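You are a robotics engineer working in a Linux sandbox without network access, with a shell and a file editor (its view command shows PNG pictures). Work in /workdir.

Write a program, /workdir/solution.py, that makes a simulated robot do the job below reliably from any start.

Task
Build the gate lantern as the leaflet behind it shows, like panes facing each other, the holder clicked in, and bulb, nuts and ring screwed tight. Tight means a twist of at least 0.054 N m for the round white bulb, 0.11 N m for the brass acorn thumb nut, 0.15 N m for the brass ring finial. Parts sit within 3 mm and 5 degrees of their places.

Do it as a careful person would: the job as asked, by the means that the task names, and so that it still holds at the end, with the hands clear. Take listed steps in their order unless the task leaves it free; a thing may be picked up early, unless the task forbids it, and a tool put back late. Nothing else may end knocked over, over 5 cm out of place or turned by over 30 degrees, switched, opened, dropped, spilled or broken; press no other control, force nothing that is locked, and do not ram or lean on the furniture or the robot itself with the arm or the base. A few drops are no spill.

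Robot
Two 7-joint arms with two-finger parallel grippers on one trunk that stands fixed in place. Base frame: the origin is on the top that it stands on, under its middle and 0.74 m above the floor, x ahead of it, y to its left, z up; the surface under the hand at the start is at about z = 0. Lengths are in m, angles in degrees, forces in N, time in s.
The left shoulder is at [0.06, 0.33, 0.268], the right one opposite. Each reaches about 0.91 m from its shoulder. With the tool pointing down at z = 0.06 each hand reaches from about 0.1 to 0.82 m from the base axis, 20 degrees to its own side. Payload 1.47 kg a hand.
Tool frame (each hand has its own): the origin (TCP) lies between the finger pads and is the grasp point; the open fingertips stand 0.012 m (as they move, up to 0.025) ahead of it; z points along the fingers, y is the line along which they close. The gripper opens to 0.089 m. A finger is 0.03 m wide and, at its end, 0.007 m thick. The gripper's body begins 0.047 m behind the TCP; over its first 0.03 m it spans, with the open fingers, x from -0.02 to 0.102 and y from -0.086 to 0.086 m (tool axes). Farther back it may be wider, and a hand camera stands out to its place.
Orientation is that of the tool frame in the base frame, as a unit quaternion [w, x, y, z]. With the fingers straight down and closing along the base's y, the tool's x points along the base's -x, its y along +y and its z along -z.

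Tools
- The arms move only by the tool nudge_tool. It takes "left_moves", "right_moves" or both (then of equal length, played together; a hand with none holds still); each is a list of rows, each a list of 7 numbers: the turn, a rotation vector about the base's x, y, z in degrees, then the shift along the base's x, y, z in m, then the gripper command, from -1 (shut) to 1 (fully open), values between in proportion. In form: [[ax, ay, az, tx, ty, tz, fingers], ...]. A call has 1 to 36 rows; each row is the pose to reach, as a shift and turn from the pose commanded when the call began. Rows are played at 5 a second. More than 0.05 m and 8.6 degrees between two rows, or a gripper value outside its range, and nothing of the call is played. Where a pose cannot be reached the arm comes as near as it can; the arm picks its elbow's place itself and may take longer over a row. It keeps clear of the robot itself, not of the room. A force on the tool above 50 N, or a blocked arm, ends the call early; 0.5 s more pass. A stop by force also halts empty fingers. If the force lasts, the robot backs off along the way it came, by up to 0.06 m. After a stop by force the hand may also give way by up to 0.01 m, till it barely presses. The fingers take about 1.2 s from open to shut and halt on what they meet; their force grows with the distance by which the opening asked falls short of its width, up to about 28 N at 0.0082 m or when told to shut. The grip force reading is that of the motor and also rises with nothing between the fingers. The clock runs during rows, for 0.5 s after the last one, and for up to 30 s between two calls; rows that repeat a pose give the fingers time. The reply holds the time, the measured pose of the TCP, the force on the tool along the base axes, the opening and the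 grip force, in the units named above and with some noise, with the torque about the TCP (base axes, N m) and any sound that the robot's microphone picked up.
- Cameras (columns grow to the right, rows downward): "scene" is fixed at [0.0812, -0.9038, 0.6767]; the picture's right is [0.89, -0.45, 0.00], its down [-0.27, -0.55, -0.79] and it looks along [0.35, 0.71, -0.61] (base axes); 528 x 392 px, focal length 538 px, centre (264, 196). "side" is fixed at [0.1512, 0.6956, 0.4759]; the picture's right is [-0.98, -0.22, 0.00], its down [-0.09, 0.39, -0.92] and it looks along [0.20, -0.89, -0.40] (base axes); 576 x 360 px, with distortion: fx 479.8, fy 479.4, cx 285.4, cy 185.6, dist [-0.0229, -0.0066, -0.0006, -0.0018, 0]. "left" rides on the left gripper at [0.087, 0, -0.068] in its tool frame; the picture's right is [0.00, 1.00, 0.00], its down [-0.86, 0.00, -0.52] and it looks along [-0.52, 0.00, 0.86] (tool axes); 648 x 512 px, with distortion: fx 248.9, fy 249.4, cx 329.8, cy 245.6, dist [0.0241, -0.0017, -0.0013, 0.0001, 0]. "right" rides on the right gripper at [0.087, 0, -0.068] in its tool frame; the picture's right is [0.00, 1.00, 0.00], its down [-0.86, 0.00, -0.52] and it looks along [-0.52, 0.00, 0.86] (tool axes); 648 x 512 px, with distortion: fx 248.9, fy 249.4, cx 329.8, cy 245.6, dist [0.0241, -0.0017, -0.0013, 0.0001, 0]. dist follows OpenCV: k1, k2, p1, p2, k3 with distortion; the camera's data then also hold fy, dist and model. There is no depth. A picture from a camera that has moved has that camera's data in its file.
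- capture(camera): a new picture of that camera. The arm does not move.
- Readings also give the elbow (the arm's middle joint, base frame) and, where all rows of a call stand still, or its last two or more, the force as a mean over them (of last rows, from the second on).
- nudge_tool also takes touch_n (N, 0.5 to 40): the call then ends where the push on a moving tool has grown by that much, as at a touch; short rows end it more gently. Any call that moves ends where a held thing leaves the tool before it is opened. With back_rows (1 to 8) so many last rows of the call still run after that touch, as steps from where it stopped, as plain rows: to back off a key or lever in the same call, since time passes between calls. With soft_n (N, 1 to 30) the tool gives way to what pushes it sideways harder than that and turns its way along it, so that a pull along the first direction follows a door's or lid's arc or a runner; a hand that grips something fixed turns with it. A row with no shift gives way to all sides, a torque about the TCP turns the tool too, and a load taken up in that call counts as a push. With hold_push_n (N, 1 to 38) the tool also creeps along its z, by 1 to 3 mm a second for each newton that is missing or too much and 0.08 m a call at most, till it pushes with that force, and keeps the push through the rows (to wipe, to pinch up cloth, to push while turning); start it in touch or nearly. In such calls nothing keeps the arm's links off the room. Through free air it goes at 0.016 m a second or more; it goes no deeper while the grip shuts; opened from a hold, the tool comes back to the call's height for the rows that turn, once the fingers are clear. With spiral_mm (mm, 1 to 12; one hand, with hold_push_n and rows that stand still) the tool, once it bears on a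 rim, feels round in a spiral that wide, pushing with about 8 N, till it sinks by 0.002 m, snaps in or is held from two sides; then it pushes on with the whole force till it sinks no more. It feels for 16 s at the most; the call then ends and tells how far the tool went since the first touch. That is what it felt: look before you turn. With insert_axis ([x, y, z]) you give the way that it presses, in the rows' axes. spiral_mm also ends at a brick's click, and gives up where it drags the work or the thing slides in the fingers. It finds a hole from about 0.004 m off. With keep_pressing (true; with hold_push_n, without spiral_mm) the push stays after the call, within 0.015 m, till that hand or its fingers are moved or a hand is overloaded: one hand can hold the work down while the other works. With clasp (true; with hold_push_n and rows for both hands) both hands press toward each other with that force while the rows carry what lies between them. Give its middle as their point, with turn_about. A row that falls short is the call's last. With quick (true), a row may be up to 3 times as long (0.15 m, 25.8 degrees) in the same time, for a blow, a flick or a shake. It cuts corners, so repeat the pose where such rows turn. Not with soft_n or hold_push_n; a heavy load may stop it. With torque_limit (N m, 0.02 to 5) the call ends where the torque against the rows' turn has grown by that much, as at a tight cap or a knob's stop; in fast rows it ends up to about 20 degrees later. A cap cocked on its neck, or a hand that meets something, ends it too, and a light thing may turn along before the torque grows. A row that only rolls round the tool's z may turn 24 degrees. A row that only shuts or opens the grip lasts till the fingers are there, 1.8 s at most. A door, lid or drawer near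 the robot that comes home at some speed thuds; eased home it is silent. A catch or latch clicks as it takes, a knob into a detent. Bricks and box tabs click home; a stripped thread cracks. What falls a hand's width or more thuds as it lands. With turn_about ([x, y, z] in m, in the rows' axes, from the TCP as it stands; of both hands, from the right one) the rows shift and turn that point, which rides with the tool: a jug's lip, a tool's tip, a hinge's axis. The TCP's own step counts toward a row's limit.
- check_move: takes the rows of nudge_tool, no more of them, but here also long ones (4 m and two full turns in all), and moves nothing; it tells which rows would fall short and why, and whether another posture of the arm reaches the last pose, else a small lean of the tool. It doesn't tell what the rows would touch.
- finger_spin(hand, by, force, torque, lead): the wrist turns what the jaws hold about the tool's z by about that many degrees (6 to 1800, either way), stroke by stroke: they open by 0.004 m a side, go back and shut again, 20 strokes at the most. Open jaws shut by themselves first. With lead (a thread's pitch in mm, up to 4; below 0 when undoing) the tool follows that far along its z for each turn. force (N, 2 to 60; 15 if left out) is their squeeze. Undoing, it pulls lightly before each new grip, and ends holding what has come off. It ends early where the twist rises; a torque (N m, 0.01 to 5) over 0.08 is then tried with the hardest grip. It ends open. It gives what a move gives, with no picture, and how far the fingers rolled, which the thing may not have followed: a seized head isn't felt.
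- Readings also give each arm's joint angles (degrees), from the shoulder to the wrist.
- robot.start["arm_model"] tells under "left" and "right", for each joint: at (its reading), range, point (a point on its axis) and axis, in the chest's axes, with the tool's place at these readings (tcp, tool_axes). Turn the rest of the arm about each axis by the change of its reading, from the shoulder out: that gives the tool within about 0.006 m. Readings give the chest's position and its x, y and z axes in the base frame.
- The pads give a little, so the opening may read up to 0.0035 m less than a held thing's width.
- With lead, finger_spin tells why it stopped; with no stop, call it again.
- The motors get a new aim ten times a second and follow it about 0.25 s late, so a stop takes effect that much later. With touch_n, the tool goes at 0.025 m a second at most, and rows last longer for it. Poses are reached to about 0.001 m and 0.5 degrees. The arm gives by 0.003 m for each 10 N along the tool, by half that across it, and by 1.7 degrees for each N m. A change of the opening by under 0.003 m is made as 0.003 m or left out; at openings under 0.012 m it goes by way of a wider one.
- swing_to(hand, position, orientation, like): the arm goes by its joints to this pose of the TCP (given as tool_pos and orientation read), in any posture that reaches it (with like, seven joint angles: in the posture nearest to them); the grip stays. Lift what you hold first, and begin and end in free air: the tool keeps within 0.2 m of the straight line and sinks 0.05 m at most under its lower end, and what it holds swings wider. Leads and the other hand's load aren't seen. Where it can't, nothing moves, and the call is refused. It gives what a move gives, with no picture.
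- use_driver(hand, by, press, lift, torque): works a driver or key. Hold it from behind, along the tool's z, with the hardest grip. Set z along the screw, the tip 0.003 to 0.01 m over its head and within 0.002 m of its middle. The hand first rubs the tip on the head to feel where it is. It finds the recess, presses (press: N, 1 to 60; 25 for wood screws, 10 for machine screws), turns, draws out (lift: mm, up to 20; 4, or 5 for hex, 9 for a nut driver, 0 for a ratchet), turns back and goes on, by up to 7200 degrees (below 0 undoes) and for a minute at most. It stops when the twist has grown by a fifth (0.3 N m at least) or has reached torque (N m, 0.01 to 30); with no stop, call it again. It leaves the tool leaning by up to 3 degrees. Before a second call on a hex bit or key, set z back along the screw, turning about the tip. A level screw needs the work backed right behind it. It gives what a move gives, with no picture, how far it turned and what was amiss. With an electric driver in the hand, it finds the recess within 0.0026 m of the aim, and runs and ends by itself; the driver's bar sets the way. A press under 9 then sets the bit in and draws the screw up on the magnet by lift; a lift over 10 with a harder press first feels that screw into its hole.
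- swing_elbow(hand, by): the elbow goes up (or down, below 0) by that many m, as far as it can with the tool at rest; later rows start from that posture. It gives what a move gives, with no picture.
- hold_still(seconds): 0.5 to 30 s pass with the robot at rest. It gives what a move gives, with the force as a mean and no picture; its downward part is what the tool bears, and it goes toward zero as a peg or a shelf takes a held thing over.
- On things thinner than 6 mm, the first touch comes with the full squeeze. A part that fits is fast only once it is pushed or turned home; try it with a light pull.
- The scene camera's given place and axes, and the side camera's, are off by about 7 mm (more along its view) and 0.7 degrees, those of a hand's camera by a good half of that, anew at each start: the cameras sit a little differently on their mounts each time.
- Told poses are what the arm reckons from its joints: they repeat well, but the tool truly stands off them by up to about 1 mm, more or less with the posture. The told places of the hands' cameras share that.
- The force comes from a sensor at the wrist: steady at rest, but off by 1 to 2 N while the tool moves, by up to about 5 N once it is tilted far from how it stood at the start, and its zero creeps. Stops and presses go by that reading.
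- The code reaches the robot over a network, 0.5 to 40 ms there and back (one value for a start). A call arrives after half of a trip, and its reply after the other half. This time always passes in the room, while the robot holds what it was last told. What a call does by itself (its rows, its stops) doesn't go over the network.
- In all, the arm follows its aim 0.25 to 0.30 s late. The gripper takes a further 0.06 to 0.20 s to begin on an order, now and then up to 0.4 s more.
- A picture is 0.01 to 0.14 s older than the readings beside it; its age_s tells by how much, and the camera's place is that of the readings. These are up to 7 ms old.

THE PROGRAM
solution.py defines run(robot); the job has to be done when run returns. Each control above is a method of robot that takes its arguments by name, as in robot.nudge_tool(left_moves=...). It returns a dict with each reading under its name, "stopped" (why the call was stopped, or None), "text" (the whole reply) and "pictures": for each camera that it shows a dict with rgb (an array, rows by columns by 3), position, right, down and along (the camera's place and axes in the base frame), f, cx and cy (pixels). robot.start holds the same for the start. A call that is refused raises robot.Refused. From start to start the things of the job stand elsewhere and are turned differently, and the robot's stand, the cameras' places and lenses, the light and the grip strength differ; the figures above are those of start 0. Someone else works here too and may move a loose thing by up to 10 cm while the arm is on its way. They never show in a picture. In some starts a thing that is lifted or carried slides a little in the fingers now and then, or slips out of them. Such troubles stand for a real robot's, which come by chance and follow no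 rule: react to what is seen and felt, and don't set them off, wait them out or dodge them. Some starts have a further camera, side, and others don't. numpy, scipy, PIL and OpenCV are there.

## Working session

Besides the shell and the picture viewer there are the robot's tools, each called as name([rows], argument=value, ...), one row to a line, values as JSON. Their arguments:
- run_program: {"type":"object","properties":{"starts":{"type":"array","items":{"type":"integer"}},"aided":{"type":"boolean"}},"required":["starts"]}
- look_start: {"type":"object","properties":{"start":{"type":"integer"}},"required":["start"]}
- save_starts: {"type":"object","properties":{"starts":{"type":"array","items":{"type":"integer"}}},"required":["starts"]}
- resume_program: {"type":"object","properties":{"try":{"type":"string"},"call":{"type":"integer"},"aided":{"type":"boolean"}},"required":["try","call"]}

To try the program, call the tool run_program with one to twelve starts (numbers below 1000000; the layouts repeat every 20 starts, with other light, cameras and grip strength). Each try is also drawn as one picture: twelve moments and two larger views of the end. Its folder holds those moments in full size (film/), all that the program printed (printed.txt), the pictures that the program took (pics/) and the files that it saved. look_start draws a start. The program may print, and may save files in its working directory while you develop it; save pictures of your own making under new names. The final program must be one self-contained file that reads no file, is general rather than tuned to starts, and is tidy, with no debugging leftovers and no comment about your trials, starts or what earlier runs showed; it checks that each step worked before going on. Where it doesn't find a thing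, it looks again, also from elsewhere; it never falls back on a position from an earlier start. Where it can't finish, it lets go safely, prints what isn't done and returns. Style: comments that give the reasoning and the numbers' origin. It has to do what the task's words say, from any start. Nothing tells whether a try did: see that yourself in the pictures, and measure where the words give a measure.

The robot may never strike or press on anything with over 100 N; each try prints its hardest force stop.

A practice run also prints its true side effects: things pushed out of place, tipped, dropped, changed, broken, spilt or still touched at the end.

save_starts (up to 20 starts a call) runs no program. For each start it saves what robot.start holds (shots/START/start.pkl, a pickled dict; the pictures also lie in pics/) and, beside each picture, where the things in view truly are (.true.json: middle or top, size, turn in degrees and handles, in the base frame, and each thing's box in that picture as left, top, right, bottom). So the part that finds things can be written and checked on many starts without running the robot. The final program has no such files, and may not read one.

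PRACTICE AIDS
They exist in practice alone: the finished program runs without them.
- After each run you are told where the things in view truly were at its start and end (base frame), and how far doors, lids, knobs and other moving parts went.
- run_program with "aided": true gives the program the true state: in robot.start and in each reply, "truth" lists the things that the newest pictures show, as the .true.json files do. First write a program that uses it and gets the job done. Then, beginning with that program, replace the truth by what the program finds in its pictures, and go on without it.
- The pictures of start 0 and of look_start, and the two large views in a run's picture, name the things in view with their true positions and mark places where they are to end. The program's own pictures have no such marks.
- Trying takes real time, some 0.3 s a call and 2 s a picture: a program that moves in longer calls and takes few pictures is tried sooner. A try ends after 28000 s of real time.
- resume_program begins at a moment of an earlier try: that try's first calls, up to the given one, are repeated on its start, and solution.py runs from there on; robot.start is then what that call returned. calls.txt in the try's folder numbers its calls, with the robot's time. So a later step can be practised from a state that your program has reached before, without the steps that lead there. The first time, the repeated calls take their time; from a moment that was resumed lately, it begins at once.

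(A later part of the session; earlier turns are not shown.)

View /workdir/v/a.png

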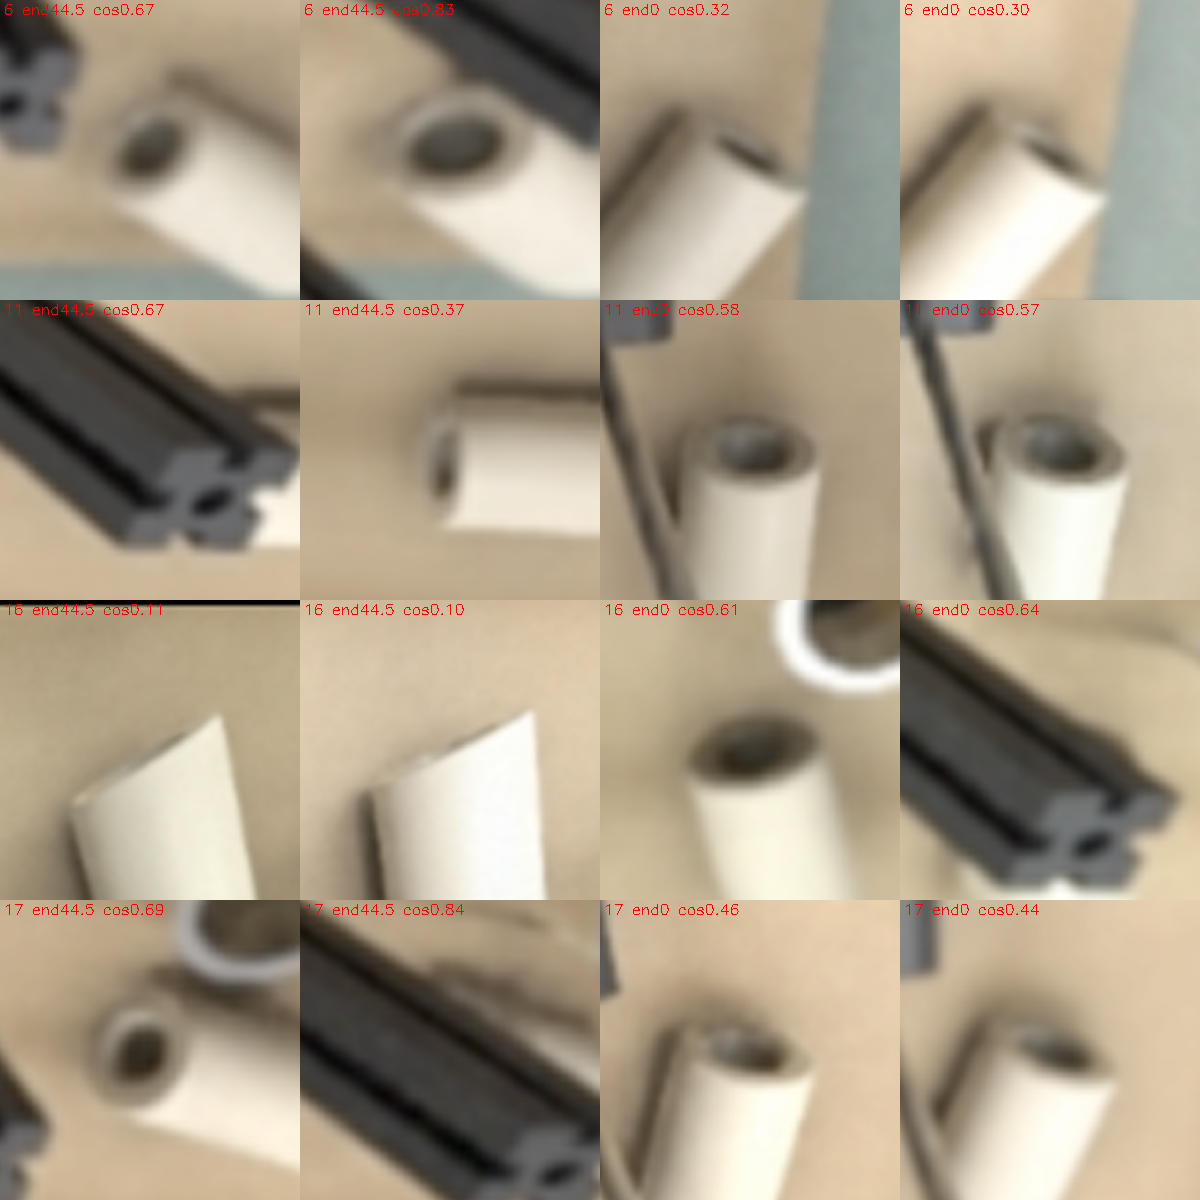

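```bash
cd /workdir; ls; wc -l src/*.py dev/*.py; cat src/10_geometry.py src/20_gripper.py
```

```text
dev
pics
runs
shots
solution.py
src
start0
v
  137 src/10_geometry.py
   49 src/20_gripper.py
  202 src/30_vision.py
  113 src/35_parts.py
  141 src/40_finding.py
   45 src/45_grips.py
  117 src/50_hand.py
   82 src/60_site.py
  216 src/70_builder.py
   62 dev/ba.py
   21 dev/base.py
   10 dev/build.py
   35 dev/dims.py
   34 dev/f1.py
   11 dev/f2.py
   15 dev/f3.py
    7 dev/f4.py
   11 dev/f5.py
   10 dev/g1.py
   49 dev/harness.py
   55 dev/lib.py
   37 dev/models.py
   21 dev/r1.py
   42 dev/r2.py
   22 dev/r_survey.py
    7 dev/t1.py
   10 dev/t10.py
   14 dev/t11.py
   16 dev/t12.py
   17 dev/t13.py
   12 dev/t14.py
   36 dev/t2.py
   21 dev/t3.py
   15 dev/t4.py
   12 dev/t5.py
   15 dev/t6.py
    6 dev/t7.py
   37 dev/t8.py
    6 dev/t9.py
 1768 total
import copy
import itertools
from functools import cached_property

import cv2
import numpy as np
from scipy import ndimage
from scipy.optimize import least_squares
from scipy.spatial.transform import Rotation

MM = 0.001
X, Y, Z = np.eye(3)


# ---------------------------------------------------------------- poses

def turn(axis, degrees):
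    return Rotation.from_rotvec(np.asarray(axis, float) * degrees, degrees=True).as_matrix()


def pose(p=(0, 0, 0), R=np.eye(3)):
    T = np.eye(4)
    T[:3, :3], T[:3, 3] = R, p
    return T


def inv(T):
    return pose(-T[:3, :3].T @ T[:3, 3], T[:3, :3].T)


def apply(T, points):
    return np.asarray(points, float) @ T[:3, :3].T + T[:3, 3]


def shifted(T, d):
    return pose(T[:3, 3] + d, T[:3, :3])


def unit(v):
    v = np.asarray(v, float)
    return v / np.maximum(np.linalg.norm(v, axis=-1, keepdims=True), 1e-12)


def rotvec(R):
    return Rotation.from_matrix(R).as_rotvec(degrees=True)


def wrap(angle, period=360):
    return (angle + period / 2) % period - period / 2


def heading(v):
    return float(np.degrees(np.arctan2(v[1], v[0])))


def angle_between(a, b):
    return float(np.degrees(np.arccos(np.clip(unit(a) @ unit(b), -1, 1))))


def swing(a, b):
    """The smallest rotation that takes direction a to direction b."""
    return turn(unit(np.cross(a, b)), angle_between(a, b))


# ---------------------------------------------------------------- shapes

class Mesh:
    """Edges (two ends and the two faces' normals) and triangles of a solid."""

    def __init__(self, ends, normals, tris, tri_normals):
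        self.ends, self.normals, self.tris, self.tri_normals = ends, normals, tris, tri_normals
        # Faces that meet at over 35 degrees show a line even where both are in view.
        self.crease = (normals[:, 0] * normals[:, 1]).sum(1) < np.cos(np.radians(35))

    def __add__(self, other):
        return Mesh(*(np.concatenate(pair) for pair in zip(self.arrays(), other.arrays())))

    def arrays(self):
        return self.ends, self.normals, self.tris, self.tri_normals

    def at(self, T):
        R = T[:3, :3]
        return Mesh(apply(T, self.ends), self.normals @ R.T, apply(T, self.tris), self.tri_normals @ R.T)

    def skin(self, spacing=2.5 * MM):
        """Points all over the faces, one in each cube of that size."""
        clouds = []
        for tri in self.tris:
            n = int(np.linalg.norm(tri - tri[[1, 2, 0]], axis=1).max() / spacing) + 1
            u, v = np.triu_indices(n + 1)
            clouds.append(np.c_[u, v - u, n - v] / n @ tri)
        points = np.concatenate([self.tris.reshape(-1, 3)] + clouds)
        return points[np.unique((points / spacing).round(), axis=0, return_index=True)[1]]


def loft(rings):
    """A skin over closed rings of points (mm), anticlockwise, listed from below round the outside."""
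    p = np.asarray(rings, float) * MM
    q = np.roll(p, -1, axis=1)
    normal = unit(np.cross(q[1:] - p[:-1], p[1:] - q[:-1]))
    for band in normal:
        if np.all(np.abs(band[:, 2]) > 0.9999):     # a flat cap, also over a grooved outline
            band[:] = Z * np.sign(band[:, 2].sum())
    ends = np.concatenate([np.stack([p[1:-1], q[1:-1]], 2), np.stack([q[:-1], q[1:]], 2)]).reshape(-1, 2, 3)
    sides = np.concatenate([np.stack([normal[:-1], normal[1:]], 2),
                            np.stack([normal, np.roll(normal, -1, axis=1)], 2)]).reshape(-1, 2, 3)
    tris = np.concatenate([np.stack([p[:-1], q[:-1], q[1:]], 2), np.stack([p[:-1], q[1:], p[1:]], 2)]).reshape(-1, 3, 3)
    real = np.linalg.norm(ends[:, 0] - ends[:, 1], axis=1) > 1e-7
    solid = np.linalg.norm(np.cross(tris[:, 1] - tris[:, 0], tris[:, 2] - tris[:, 0]), axis=1) > 1e-12
    return Mesh(ends[real], sides[real], tris[solid], np.tile(normal.reshape(-1, 3), (2, 1))[solid])


def lathe(profile, sides=32):
    """A solid from its (radius, height) outline in mm; with few sides the radius is that of the flats."""
    a = (np.arange(sides) + 0.5) * 2 * np.pi / sides
    k = 1 / np.cos(np.pi / sides) if sides <= 8 else 1 / np.cos(np.pi / sides) ** 0.5
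    return loft([np.c_[k * r * np.cos(a), k * r * np.sin(a), np.full(sides, z)] for r, z in profile])


def prism(outline, z0, z1):
    o = np.asarray(outline, float)
    mid = o * 0 + o.mean(0)
    return loft([np.c_[xy, np.full(len(o), z)] for xy, z in ((mid, z0), (o, z0), (o, z1), (mid, z1))])


def box(x0, x1, y0, y1, z0, z1):
    return prism([(x0, y0), (x1, y0), (x1, y1), (x0, y1)], z0, z1)


def bore(radius, z):
    """The mouth of a hole in a level face."""
    return lathe([(radius + 0.01, z), (radius, z), (radius, z - 0.01)], 20)


def fourfold(mesh):
    copies = [mesh.at(pose(R=turn(Z, a))) for a in (0, 90, 180, 270)]
    return sum(copies[1:], copies[0])


# ---------------------------------------------------------------- the gripper's shape

WIDEST = 88.8 * MM
CAMERA_SEAT = pose([0.087, 0, -0.068], np.array([[0, 1, 0], [-0.8549, 0, -0.5188], [-0.5188, 0, 0.8549]]).T)


def fingertip(opening):
    """How far the fingertips stand ahead of the TCP: 12 mm when open, up to 25 mm on their 55 mm links."""
    return -0.030 + np.sqrt(0.055 ** 2 - (0.0355 - (WIDEST - opening) / 2) ** 2)


def gripper_boxes(opening):
    """Boxes (mm, tool frame) round pads, finger backs, knuckles, body and camera, measured on side views."""
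    y, t = opening / MM / 2, fingertip(opening) / MM
    finger = [(-15, 15, y, y + 7, t - 42, t), (-9, 9, y, y + 13, t - 42, t - 9),
              (-16, 16, y + 1, y + 28, t - 56, t - 42), (-16, 16, y + 1, y + 49, t - 95, t - 56)]
    mirrored = [(x0, x1, -y1, -y0, z0, z1) for x0, x1, y0, y1, z0, z1 in finger]
    return finger + mirrored + [(-22, 22, -53, 53, -80, -47), (-38, 38, -53, 53, -190, -80),
                                (-56, -33, -14, 14, -120, -83), (70, 108, -12, 12, -102, -58)]


def gripper_mesh(opening):
    boxes = [box(*b) for b in gripper_boxes(opening)]
    return sum(boxes[1:], boxes[0])


def gripper_points(opening):
    """Points on the gripper's boxes, about 5 mm apart."""
    clouds = []
    for b in gripper_boxes(opening):
        axes = [np.linspace(lo, hi, int((hi - lo) / 5) + 2) for lo, hi in zip(b[::2], b[1::2])]
        grid = np.stack(np.meshgrid(*axes, indexing='ij'), -1)
        skin = np.ones(grid.shape[:3], bool)
        skin[1:-1, 1:-1, 1:-1] = False
        clouds.append(grid[skin])
    return np.concatenate(clouds) * MM


def down(facing):
    """The tool pointing straight down, its camera on the side that this heading names."""
    return turn(Z, facing) @ np.diag([1.0, -1.0, -1.0])


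def lean_and_facing(R):
    """A tool's orientation as down(facing) followed by a lean (rotation vector)."""
    lean = swing(-Z, R[:, 2])
    return rotvec(lean), heading(lean.T @ R[:, 0])
```

```bash
cd /workdir; cat src/30_vision.py src/35_parts.py
```

```text
# ---------------------------------------------------------------- pictures

def ramp(value, start, end):
    return np.clip((value - start) / (end - start), 0, 1)


def sample(image, uv):
    """Values of an image at pixel positions of any shape; zero outside."""
    flat = np.asarray(uv, np.float32).reshape(-1, 2)
    padded = np.resize(flat, (len(flat) // 1024 + 1, 1024, 2))      # OpenCV takes no long single row
    values = cv2.remap(image, padded, None, cv2.INTER_LINEAR).reshape(-1, *image.shape[2:])
    return values[:len(flat)].reshape(*np.shape(uv)[:-1], *image.shape[2:])


class View:
    """A hand camera's picture, with the camera's pose: the told one times the error of its mount."""

    def __init__(self, picture, mount, opening):
        axes = np.array([picture['right'], picture['down'], picture['along']], float).T
        self.told = pose(picture['position'], Rotation.from_matrix(axes).as_matrix())
        self.tool = self.told @ inv(CAMERA_SEAT)
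        self.focal = np.array([picture['f'], picture.get('fy', picture['f'])], float)
        self.centre = np.array([picture['cx'], picture['cy']], float) - 0.5     # told from the first pixel's corner
        self.dist = np.asarray(picture.get('dist', np.zeros(5)), float)
        self.smooth = cv2.GaussianBlur(np.asarray(picture['rgb'], np.float32), (0, 0), 0.6)
        self.opening, self.wood = opening, None
        self.remount(mount)

    def remount(self, mount):
        self.T = self.told @ mount
        self.free = self.beside_gripper(margin=9 if np.array_equal(mount, np.eye(4)) else 2)

    @property
    def eye(self):
        return self.T[:3, 3]

    def beside_gripper(self, margin):
        """The pixels that the own fingers and the gripper's body (the lowest sixth) leave free."""
        covered = np.zeros(self.smooth.shape[:2], np.uint8)
        for b in gripper_boxes(self.opening)[:8]:
            corners = np.array(list(itertools.product(b[:2], b[2:4], b[4:]))) * MM
            cv2.fillConvexPoly(covered, cv2.convexHull(self.project(apply(self.tool, corners)).round().astype(int)), 1)
        covered[len(covered) * 5 // 6:] = 1
        return cv2.dilate(covered, np.ones((2 * margin + 1,) * 2)) == 0

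    def project(self, points):
        """Pixel columns and rows; points behind the camera or far aside land outside the picture."""
        c = apply(inv(self.T), points)
        depth = np.maximum(c[..., 2], 1e-6)
        x, y = np.clip(c[..., 0] / depth, -2, 2), np.clip(c[..., 1] / depth, -2, 2)
        k1, k2, p1, p2, k3 = self.dist
        r2 = x * x + y * y
        k = 1 + r2 * (k1 + r2 * (k2 + r2 * k3))
        bent = np.stack([x * k + 2 * p1 * x * y + p2 * (r2 + 2 * x * x),
                         y * k + p1 * (r2 + 2 * y * y) + 2 * p2 * x * y], -1)
        return bent * self.focal + self.centre

    def inside(self, uv):
        return np.all((uv > 3) & (uv < np.array(self.free.shape[::-1]) - 4), axis=-1)

    def sees(self, points):
        uv = self.project(points)
        return self.inside(uv) & (sample(self.free.view(np.uint8), uv) > 0)

    def hidden(self, points, mesh, slack=0.7 * MM):
        """Which points lie behind a face of the mesh."""
        towards = ((self.eye - mesh.tris[:, 0]) * mesh.tri_normals).sum(1) > 0
        tris = (mesh.tris[towards] - self.eye).astype(np.float32)
        ray = (points - self.eye).astype(np.float32)
        if not len(tris) or not len(ray):
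            return np.zeros(len(ray), bool)
        # The ray's weights on the three corners: all positive inside, summing to over 1 behind.
        duals = np.cross(tris[:, [1, 2, 0]], tris[:, [2, 0, 1]])
        volume = (duals[:, 0] * tris[:, 0]).sum(1)
        duals /= np.where(np.abs(volume) < 1e-14, 1e-14, volume)[:, None, None]
        a, b, c = (ray @ duals[:, i].T for i in range(3))
        limit = 1 + slack / np.linalg.norm(ray, axis=1, keepdims=True)
        return ((a > 0) & (b > 0) & (c > 0) & (a + b + c > limit)).any(1)

    def outline(self, mesh, blockers=(), held=False, spacing=2.5):
        """Points on the mesh's visible lines, some pixels apart, the lines' directions and, on its rim, the way out.
        A held thing may lie in front of the fingers, so there these count as one more blocker."""
        a, b = mesh.ends[:, 0], mesh.ends[:, 1]
        facing = np.einsum('ijk,ik->ij', mesh.normals, self.eye - (a + b) / 2) > 0
        drawn = np.flatnonzero((facing[:, 0] != facing[:, 1]) | (facing[:, 0] & mesh.crease))
        length = np.minimum(np.linalg.norm(self.project(a[drawn]) - self.project(b[drawn]), axis=1), 600) / spacing
        ends = np.cumsum(length)
        marks = np.arange(0.5, ends[-1], 1.0) if len(ends) else np.zeros(0)
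        k = np.searchsorted(ends, marks)
        edge, t = drawn[k], 1 - (ends[k] - marks) / length[k]
        points = a[edge] + t[:, None] * (b - a)[edge]
        keep = self.inside(self.project(points)) if held else self.sees(points)
        for solid in (mesh, *blockers, *([gripper_mesh(self.opening).at(self.tool)] if held else [])):
            keep[keep] = ~self.hidden(points[keep], solid)
        edge = edge[keep]
        return points[keep], unit(b - a)[edge], mesh.normals[edge].sum(1) * (facing[edge, :1] != facing[edge, 1:])

    def across(self, points, directions):
        """Pixels of the points, their lines' normals in the picture, and the pixels gained per metre of shift."""
        uv = self.project(points)
        normal = unit(self.project(points + 1e-4 * directions) - uv)[:, ::-1] * [1, -1]
        return uv, normal, np.stack([(self.project(points + 1e-4 * e) - uv) / 1e-4 for e in (X, Y, Z)], 1)

    def edges_near(self, uv, normal, reach):
        """For each point the offset (pixels along its normal) and strength of the best colour step within reach."""
        s = np.arange(-reach - 1.5, reach + 1.51, 0.5)
        line = uv[:, None] + s[None, :, None] * normal[:, None]
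        tangent = (normal[:, ::-1] * [1, -1])[:, None]
        profile = sum(cv2.remap(self.smooth, (line + k * tangent).astype(np.float32), None, cv2.INTER_CUBIC,
                                borderMode=cv2.BORDER_REPLICATE) for k in (-1, 0, 1)) / 3
        step = np.linalg.norm(profile[:, 2:] - profile[:, :-2], axis=2)
        before, here, after = step[:, :-2], step[:, 1:-1], step[:, 2:]
        s = s[2:-2]
        merit = np.where((here >= before) & (here > after), np.sqrt(here) * np.exp(-0.7 * (s / reach) ** 2), 0)
        i = (np.arange(len(uv)), merit.argmax(1))
        bend = np.minimum(before[i] - 2 * here[i] + after[i], -1e-6)
        offset = s[i[1]] + np.clip(0.25 * (before[i] - after[i]) / bend, -0.25, 0.25)
        return offset, np.where(merit[i] > 0, here[i], 0)

    @cached_property
    def grain(self):
        """The way that lines run at each pixel, as the cosine and sine of twice their normal's angle; short
        where the contrast is low. Clutter averages out to nothing in it."""
        gx, gy = (cv2.Sobel(self.smooth, cv2.CV_32F, *d) / 8 for d in ((1, 0), (0, 1)))
        xx, yy, xy = (cv2.GaussianBlur(product.sum(2), (0, 0), 0.8) for product in (gx * gx, gy * gy, gx * gy))
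        return np.dstack([xx - yy, 2 * xy]) / (xx + yy + 7.0 ** 2)[..., None]

    def agreement(self, uv, normal):
        twice = np.stack([normal[:, 0] ** 2 - normal[:, 1] ** 2, 2 * normal[:, 0] * normal[:, 1]], 1)
        return (sample(self.grain, uv) * twice).sum(-1)

    def colour(self, name):
        """How well each pixel fits a material. The tints are logarithms of ratios to the board's wood, which
        takes out the light and the camera's cast; the limits lie between the materials' measured clusters."""
        red, light, blue = np.moveaxis(np.log(self.smooth / self.wood + 0.03), 2, 0)
        red, blue = red - light, blue - light
        grey = ramp(blue, 0.05, 0.13) * ramp(red + blue, -0.05, 0.02)
        return {'grey': lambda: grey * ramp(light, -0.4, -0.1),
                'white': lambda: grey * ramp(light, -0.1, 0.25),
                'black': lambda: np.maximum(grey * ramp(light, 0, -0.3), ramp(light, -0.8, -1.2) * ramp(red, 0.1, 0)),
                'copper': lambda: ramp(red, 0.12, 0.25) * ramp(blue + 1.3 * red, -0.05, 0.1),
                'brown': lambda: ramp(red, 0.03, 0.09) * ramp(red, 0.3, 0.2) * ramp(blue, -0.3, -0.2),
                'amber': lambda: ramp(blue, -0.1, -0.3) * ramp(blue + 1.3 * red, 0.05, -0.1) * ramp(red, 0, 0.1),
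                'brass': lambda: ramp(blue, -0.06, -0.25) * ramp(blue + 1.3 * red, 0, -0.15) * ramp(red, -0.2, -0.1),
                'wood': lambda: ramp(np.hypot(red, blue), 0.12, 0.06),
                'vivid': lambda: ramp(np.maximum(np.abs(red), blue), 0.4, 0.55)}[name]().astype(np.float32)


# ---------------------------------------------------------------- fitting a shape to pictures

def moved(T, step, pivot):
    """T after a step (mm and degrees, along the pivot's axes) about the pivot."""
    return pivot @ pose(step[:3] * MM, turn(step[3:], 1)) @ inv(pivot) @ T


def fit(mesh, T, views, pivot, spread, blockers=(), held_in=None, reaches=(4, 3, 2, 1.5, 1.5)):
    """The pose near T at which the mesh's lines lie on the pictures' edges.
    spread tells how far off T may be, in mm and degrees along the pivot's axes. Blur makes things look some
    0.4 pixels larger or smaller all round; that is a seventh unknown, or it would be taken for nearness."""
    total, prior = np.zeros(7), np.r_[spread, 0.4] ** -2.0
    for reach in reaches:
        A, b = np.diag(prior), -prior * total
        for view in views:
            points, directions, outward = view.outline(mesh.at(T), blockers, view is held_in)
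            if len(points) < 5:
                continue
            uv, normal, rate = view.across(points, directions)
            rate = np.einsum('nij,nj->ni', rate, normal)
            grows = np.sign((rate * outward).sum(1))
            offset, strength = view.edges_near(uv + total[6] * grows[:, None] * normal, normal, reach)
            rate = rate @ pivot[:3, :3]
            J = np.c_[rate * MM, np.radians(np.cross(apply(inv(pivot), points), rate)), grows]
            # Faint and far-off edges count for little. Points on lines that run alike share their errors, so
            # that any number of them tell no more than ten would: a short edge holds its own against a long one.
            trust = ramp(strength, 3, 28) ** 2
            alike = (np.abs(normal @ normal.T) > 0.97) @ trust
            weight = trust / (1 + (2.5 * offset / reach) ** 2) ** 2 / (1 + alike / 10) / 0.35 ** 2
            A += J.T @ (J * weight[:, None])
            b += J.T @ (weight * offset)
        step = np.linalg.solve(A, b)
        T, total = moved(T, step[:6], pivot), total + step
    return T


def likeness(mesh, T, views, shifts=np.zeros((1, 3)), blockers=(), held_in=None):
    """How well the mesh's lines run along the pictures' own, from 0 (clutter) to 1, for each shift of T."""
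    total, count = np.zeros(len(shifts)), 0
    for view in views:
        points, directions, _ = view.outline(mesh.at(T), blockers, view is held_in)
        if len(points):
            uv, normal, rate = view.across(points, directions)
            total += view.agreement(uv + np.einsum('si,nij->snj', shifts, rate), normal).sum(1)
            count += len(points)
    return total / max(count, 25)


def patch(half, step):
    """Level shifts on a square grid."""
    s = np.arange(-half, half + step / 2, step)
    return np.array([(x, y, 0) for x in s for y in s]) * MM


# ---------------------------------------------------------------- the kit
# Sizes in mm, from outlines fitted to close pictures. A part's origin is the middle of its foot, z its way up.

BOARD = 12 * MM         # the parts lie on a board this thick, on the top that the robot stands on
ROD = 46                # the four rods stand this far from the middle along both axes
DECK = 18               # the base's upper face
ROD_TOP = 128


def circle(radius, z, n=12):
    a = np.arange(n) * 2 * np.pi / n
    return np.c_[radius * np.cos(a), radius * np.sin(a), np.full(n, z)]


def square(half, z):
    return np.array([turn(Z, a) @ (half, s * half, z) for a in (0, 90, 180, 270) for s in (-1, -0.5, 0, 0.5)])


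def arc(r, z, radius, degrees):
    return [(r + radius * np.cos(a), z + radius * np.sin(a)) for a in np.radians(degrees)]


class Kind:
    """A sort of thing. spots are points on or in it that show its colour; period is the turn about z after which
    it looks the same (0 if round); rests are the ways it can lie: (tilt about its y, height of its support)."""

    def __init__(self, name, mesh, colour, spots, period=0, rests=((0, 0),)):
        self.name, self.mesh, self.colour, self.period, self.rests = name, mesh, colour, period, rests
        self.spots = np.concatenate(spots) * MM
        self.skin = mesh.skin()
        self.height = self.skin[:, 2].max()
        self.middle = Z * self.height / 2
        self.radius = np.linalg.norm(self.skin[:, :2], axis=1).max()

    def joined(self, other, T):
        both = copy.copy(self)
        both.mesh, both.skin = self.mesh + other.mesh.at(T), np.concatenate([self.skin, apply(T, other.skin)])
        return both

    def yaws_to_try(self, upright):
        """Turns round a first guess, in steps that move the farthest corner by about 2 mm."""
        if upright and not self.period:
            return (0,)
        step = np.degrees(2 * MM / (self.radius if upright else max(self.radius, self.height / 2)))
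        return step * (np.arange(-5, 5) if self.radius < 15 * MM else np.arange(-3, 4))

    def resting(self, tilt, support, yaw=0.0, xy=(0, 0)):
        R = turn(Z, yaw) @ turn(Y, tilt)
        return pose([*(xy - (R @ self.middle)[:2]), BOARD + support * MM - (self.skin @ R[2]).min()], R)


def post_outline():
    side = np.array([(9, -9), (9, -2.1), (5.6, -2.1), (5.6, 2.1), (9, 2.1)])
    return np.concatenate([side @ turn(Z, a)[:2, :2].T for a in (0, 90, 180, 270)])


CORNER = pose([ROD * MM, ROD * MM, 0])
LOOP = pose([0, 0, 27.3 * MM], turn(Y, 90))       # the finial's loop stands in its y-z plane

BASE = Kind('base', lathe([(0, 0), (65.5, 0), (65.5, 9), (59.5, 9), (59.5, DECK), (0, DECK)], 4)
            + fourfold(lathe([(2.4, DECK), (2.4, ROD_TOP - 1), (1.7, ROD_TOP), (0, ROD_TOP)], 12).at(CORNER))
            + lathe([(4.3, DECK), (4.3, 31), (3.5, 32), (0, 32)], 16),
            'black', [square(57, 18), square(28, 18), square(14, 18)], 90)
HOLDER = Kind('lamp holder', lathe([(0, 14), (4.5, 14), (4.5, 0), (13, 0), (13, 44.5), (7, 44.5), (7, 28), (0, 28)]),
              'white', [circle(10, 44), circle(9, 30, 6), circle(9, 15, 6), circle(9, 2, 6)], rests=((0, 0), (90, 0)))
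REFLECTOR = Kind('reflector', lathe([(13.5, 30), (27.3, 0), (29.3, 0), (17, 30), (17, 40), (13.5, 40), (13.5, 30)]),
                 'grey', [circle(15.2, 40, 20)])
BULB = Kind('bulb', lathe([(0, 0), (3, 0), (6.5, 3), (6.5, 15), (8.5, 20.4), (12.9, 32.4)]
                          + arc(0, 53.5, 20.5, range(-30, 91, 15))),
            'white', [circle(16, 54), circle(8, 38, 6), circle(8, 68, 6)], rests=((0, 0), (73, 0)))
STAND = Kind('bulb stand', lathe([(7.5, 0), (17.8, 0), (17.8, 15), (7.5, 15), (7.5, 0)]), 'brown', [circle(13, 15)])
POST = Kind('post', prism(post_outline(), 0, 95) + bore(2.8, 95),
            'black', [circle(7, z, 4) for z in (15, 40, 65, 90)], 90)
PANE_SPOTS = [[(x, 0, z) for x in range(-36, 37, 9) for z in (45, 70, 87)]]
AMBER = Kind('amber pane', box(-39.5, 39.5, -1.5, 1.5, 0, 88), 'amber', PANE_SPOTS, 180)
OPAL = Kind('opal pane', AMBER.mesh, 'white', PANE_SPOTS, 180)
FRAME = Kind('top frame', lathe([(34, 3), (34, 0), (59, 0), (59, 6), (34, 6), (34, 3)], 4)
             + fourfold(bore(3.55, 6).at(CORNER)),
             'black', [square(56, 6), square(37, 6)], 90, rests=((0, 16), (0, 0)))
NUT = Kind('nut', lathe([(0, 0), (8.4, 0), (8.4, 10.5), (7.3, 13.7), (4.3, 16.1), (0, 17)], 24),
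           'brass', [circle(6, 3, 6), circle(6, 11, 6)])
ROOF = Kind('roof', lathe([(0, 6), (50, 6), (50, 10), (13, 37), (0, 37)], 8) + lathe([(13, 37), (13, 51), (0, 51)], 24)
            + lathe([(2.45, 51), (2.45, 68), (1.8, 69), (0, 69)], 12),
            'copper', [circle(46, 10, 16), circle(28, 25), circle(9, 45, 6)], 45)
DISC = Kind('rain disc', lathe([(3, 5), (3, 0), (24, 0), (24, 7), (3, 10), (3, 5)]),
            'black', [circle(21, 7, 16), circle(11, 7, 8)], rests=((0, 10), (0, 0)))
RING = Kind('ring finial', lathe([(0, 6), (3, 6), (3, 0), (12.9, 0), (12.9, 11), (0, 11)], 24)
            + lathe(arc(14.5, 0, 2.7, range(0, 391, 30)), 28).at(LOOP),
            'brass', [circle(10, 5, 8), apply(LOOP, circle(15, 0, 14) * MM) / MM], 180,
            rests=((0, 0), (105, 0), (105, -12), (130, -12), (150, -12)))


class Thing:
    def __init__(self, kind, T, merit=1.0):
        self.kind, self.T, self.merit = kind, T, merit

    @property
    def mesh(self):
        return self.kind.mesh.at(self.T)

    @property
    def skin(self):
        return apply(self.T, self.kind.skin)

    @property
    def middle(self):
        return apply(self.T, self.kind.middle)

    @property
    def upright(self):
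        return angle_between(self.T[:3, 2], Z) < 12
```

```bash
cd /workdir; cat src/40_finding.py src/45_grips.py
```

```text
# ---------------------------------------------------------------- finding things

LIKE = 0.33     # outlines that fit reach a likeness of 0.45 to 0.8, chance matches seldom 0.3


def best_views(views, thing, n=5):
    """The nearest views that show most of the thing."""
    points = thing.skin[::25]
    showing = [view for view in views if view.sees(points).mean() > 0.6]
    return sorted(showing, key=lambda view: np.linalg.norm(view.eye - thing.middle))[:n]


def refine(thing, views, search=4, yaws=(0,), blockers=()):
    """Slide and turn the thing on its support to where it looks best, then fit its pose."""
    kind, shifts = thing.kind, patch(search, 1)
    turned = [moved(thing.T, np.array([0, 0, 0, 0, 0, yaw]), pose(thing.middle)) for yaw in yaws]
    scores = np.array([likeness(kind.mesh, T, views, shifts, blockers) for T in turned])
    i, j = np.unravel_index(scores.argmax(), scores.shape)
    T = shifted(turned[i], shifts[j])
    # What stands is level and at its support's height; what lies may lean on an edge.
    if thing.upright:
        spread = (4, 4, 0.05, 0.01, 0.01, 6 if kind.period else 0.01)
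    else:
        spread = (4, 4, 3, 10, 10, 10) if kind is RING else (4, 4, 0.3, 0.3, 0.3, 10)
    reaches = (4, 3, 2, 1.5) if thing.upright else (5, 4, 3, 3, 2, 2, 1.5)
    T = fit(kind.mesh, T, views, pose(apply(T, kind.middle)), spread, blockers, reaches=reaches)
    return Thing(kind, T, likeness(kind.mesh, T, views, blockers=blockers)[0])


class Survey:
    """Views of the work top, and for each place and height the share of them in which it has a given colour."""
    CELL = 2 * MM

    def __init__(self, views, corner=(0.1, -0.65), size=(0.55, 1.15)):
        self.views, self.corner = views, np.array(corner)
        self.grid = np.stack(np.meshgrid(*(np.arange(0, s, self.CELL) for s in size), indexing='ij'), -1) + corner
        self.layers, self.colours, self.votes = {}, {}, {}

    def layer(self, z):
        """Where each view shows the grid at this height, and its say there: near views count most."""
        if z not in self.layers:
            coarse = np.dstack([self.grid[::4, ::4], np.full(self.grid[::4, ::4].shape[:2], z * MM)])
            self.layers[z] = [np.dstack([view.project(coarse), np.exp(-(np.linalg.norm(coarse - view.eye, axis=2)
                                                                        / 0.25) ** 2)]).astype(np.float32)
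                              for view in self.views]
        spread_out = np.array([[4, 0, 0], [0, 4, 0]], float)
        return [cv2.warpAffine(layer, spread_out, self.grid.shape[1::-1]) for layer in self.layers[z]]

    def vote(self, colour, z):
        z = 3 * round(z / MM / 3)
        if colour not in self.colours:
            self.colours[colour] = [np.dstack([view.colour(colour) * view.free, view.free]) for view in self.views]
        if (colour, z) not in self.votes:
            both = sum(cv2.remap(image, layer[..., :2], None, cv2.INTER_LINEAR) * layer[..., 2:]
                       for image, layer in zip(self.colours[colour], self.layer(z)))
            self.votes[colour, z] = both[..., 0] / (both[..., 1] + 0.03)
        return self.votes[colour, z]

    def footprint(self, things):
        taken = np.zeros(self.grid.shape[:2], np.uint8)
        for thing in things:
            cells = ((thing.skin[:, 1::-1] - self.corner[::-1]) / self.CELL).round().astype(np.int32)
            cv2.fillConvexPoly(taken, cv2.convexHull(cells), 1)
        return taken > 0

    def board(self):
        """The board's outline: the least rectangle round the wood's largest patch, with what stands on it."""
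        wood = ndimage.binary_opening(self.vote('wood', BOARD) > 0.5, iterations=2)
        labels = ndimage.label(ndimage.binary_closing(wood, iterations=4))[0]
        largest = labels == np.bincount(labels[labels > 0]).argmax()
        centre, size, yaw = cv2.minAreaRect((self.grid[largest] / MM).astype(np.float32))
        if abs(wrap(yaw, 180)) > 45:
            size, yaw = size[::-1], yaw + 90
        return pose([*np.array(centre) * MM, BOARD], turn(Z, wrap(yaw, 180))), np.array(size) * MM / 2

    def guesses(self, kind, barred, n):
        """For each way of resting, the places and turns at which most of the kind's spots have its colour."""
        for tilt, support in kind.rests:
            period = 360 if tilt else kind.period
            yaws = np.arange(0, period, min(np.degrees(6 * MM / kind.radius), 15)) if period else [0]
            scores = []
            for yaw in yaws:
                score = np.zeros(barred.shape, np.float32)
                for spot in apply(kind.resting(tilt, support, yaw), kind.spots):
                    score += np.roll(self.vote(kind.colour, spot[2]) * ~barred,
                                     -(spot[:2] / self.CELL).round().astype(int), (0, 1))
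                scores.append(score / len(kind.spots))
            best, which = np.max(scores, 0) * ~barred, np.argmax(scores, 0)
            peaks = np.argwhere((best == ndimage.maximum_filter(best, 9)) & (best > max(0.15, 0.35 * best.max())))
            for cell in sorted(map(tuple, peaks), key=lambda c: -best[c])[:n]:
                yield Thing(kind, kind.resting(tilt, support, yaws[which[cell]], self.grid[cell]), best[cell])

    def find(self, kind, count=1, others=(), barred=False):
        """The best matches by colour and outline that overlap neither each other nor the other things."""
        guesses = list(self.guesses(kind, self.footprint(others) | barred, count + 7))
        rough = [likeness(kind.mesh, guess.T, best_views(self.views, guess, 3), patch(6, 1.5)).max() for guess in guesses]
        matches = []
        for i in np.argsort([-(0.2 + look) * guess.merit for look, guess in zip(rough, guesses)])[:count + 4]:
            views = best_views(self.views, guesses[i])
            match = refine(guesses[i], views, 7, kind.yaws_to_try(guesses[i].upright))
            match.merit *= ramp(guesses[i].merit, -0.3, 0.6)
            matches.append(match)
        found = []
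        for match in sorted(matches, key=lambda m: -m.merit):
            if all(np.linalg.norm((match.middle - other.middle)[:2]) > 15 * MM for other in found):
                found.append(match)
        self.matches = matches
        return [match for match in found[:count] if match.merit > LIKE]


def wood_colour(views):
    """The commonest colour of the work area in front of the robot, which the board covers."""
    area = patch(120, 8) * [1, 2, 1] + [0.35, -0.05, BOARD]
    return np.median(np.concatenate([sample(view.smooth, view.project(area[view.sees(area)])) for view in views]), 0)


def calibrate(views, base):
    """The camera mount's error, from views of the base with the wrist turned different ways: only the true
    mount puts the base in one and the same place, level and on the board, in all of them."""
    marks = np.array([(x, y, z) for x in (-ROD, ROD) for y in (-ROD, ROD) for z in (DECK, ROD_TOP)]) * MM
    seen = []
    for view in views:
        # The mount is off by up to 12 mm, most of all along the line of sight.
        shifts = patch(12, 1.5)
        starts = [shifted(base.T, unit(base.middle - view.eye) * depth * MM) for depth in range(-12, 13, 3)]
        scores = [likeness(BASE.mesh, T, [view], shifts) for T in starts]
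        fits = [fit(BASE.mesh, shifted(starts[i], shifts[scores[i].argmax()]), [view], pose(base.middle), (3, 3, 3, 1, 1, 1))
                for i in np.argsort(-np.max(scores, 1))[:3]]
        T = max(fits, key=lambda T: likeness(BASE.mesh, T, [view])[0])
        seen.append(apply(inv(view.T) @ T, marks))

    def misfit(x):
        mount = moved(np.eye(4), x[:6], np.eye(4))
        places = apply(moved(base.T, np.array([x[6], x[7], 0, 0, 0, x[8]]), base.T), marks)
        errors = [apply(view.told @ mount, points) - places for view, points in zip(views, seen)]
        return np.r_[np.ravel(errors) / MM, x[:3] / 5, x[3:6] / 0.5]      # mounts are off by some 4 mm and 0.4 degrees

    x = least_squares(misfit, np.zeros(9), loss='soft_l1').x
    return moved(np.eye(4), x[:6], np.eye(4)), np.abs(misfit(x)[:-6]).mean()


# ---------------------------------------------------------------- where to take hold

ROOMY = 6 * MM      # more clearance than this makes no grip better


class Grip:
    """A hold on a part: the tool's pose in the part's frame, the width between the pads, and how wide they come."""

    def __init__(self, tool, width, play=10 * MM, merit=0.0):
        self.tool, self.width, self.merit = tool, width, merit
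        self.opening = min(max(width + play, 14 * MM), WIDEST)      # under 12 mm the fingers go by way of wider


def clearance(tool, grip, points):
    """The least distance from the points to the room that the gripper sweeps as it comes along its z and shuts."""
    p = (apply(inv(tool), points) / MM).astype(np.float32)
    p[:, 1] = np.abs(p[:, 1])
    p = p[(p[:, 0] > -70) & (p[:, 0] < 120) & (p[:, 1] < 105) & (p[:, 2] < 38)]
    both = np.array([gripper_boxes(grip.opening), gripper_boxes(grip.width)], np.float32)
    least = 12.0
    for low, high in zip(both[..., ::2].min(0), both[..., 1::2].max(0)):
        near = p[p[:, 2] < high[2] + least]
        if high[1] > 0 and len(near):
            gap = np.maximum(np.maximum(low * [1, 1, 0] - [0, 0, 1e3] - near, near - high), 0)
            least = min(least, np.sqrt((gap * gap).sum(1).min()))
    return least * MM


def grips_from_above(kind, tip=None):
    """Holds with the tool along the part's axis, as it is to be put in."""
    usual_tip, width, every, aside = HOLDS[kind]
    for facing in range(0, 360, every):
        R = down(facing)
        for side in {aside, -aside}:
            place = R[:, 1] * side * MM + Z * ((tip or usual_tip) * MM + fingertip(width * MM))
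            for play in (12, 7):
                yield Grip(pose(place, R), width * MM, play * MM, (play - 12) * 0.3 * MM)


# The fingertips' height over the foot, the width held, the step between like holds, and their shift to the side.
HOLDS = {HOLDER: (27, 26, 15, 0), REFLECTOR: (30, 34, 15, 0), BULB: (45, 41, 15, 0), POST: (72, 18, 90, 0),
         AMBER: (68, 3, 180, 0), OPAL: (68, 3, 180, 0), FRAME: (1.2, 25, 90, 46.5), NUT: (2.5, 17, 15, 0),
         ROOF: (40, 26, 15, 0), DISC: (1.5, 48, 15, 0), RING: (22, 5.5, 180, 0)}
```

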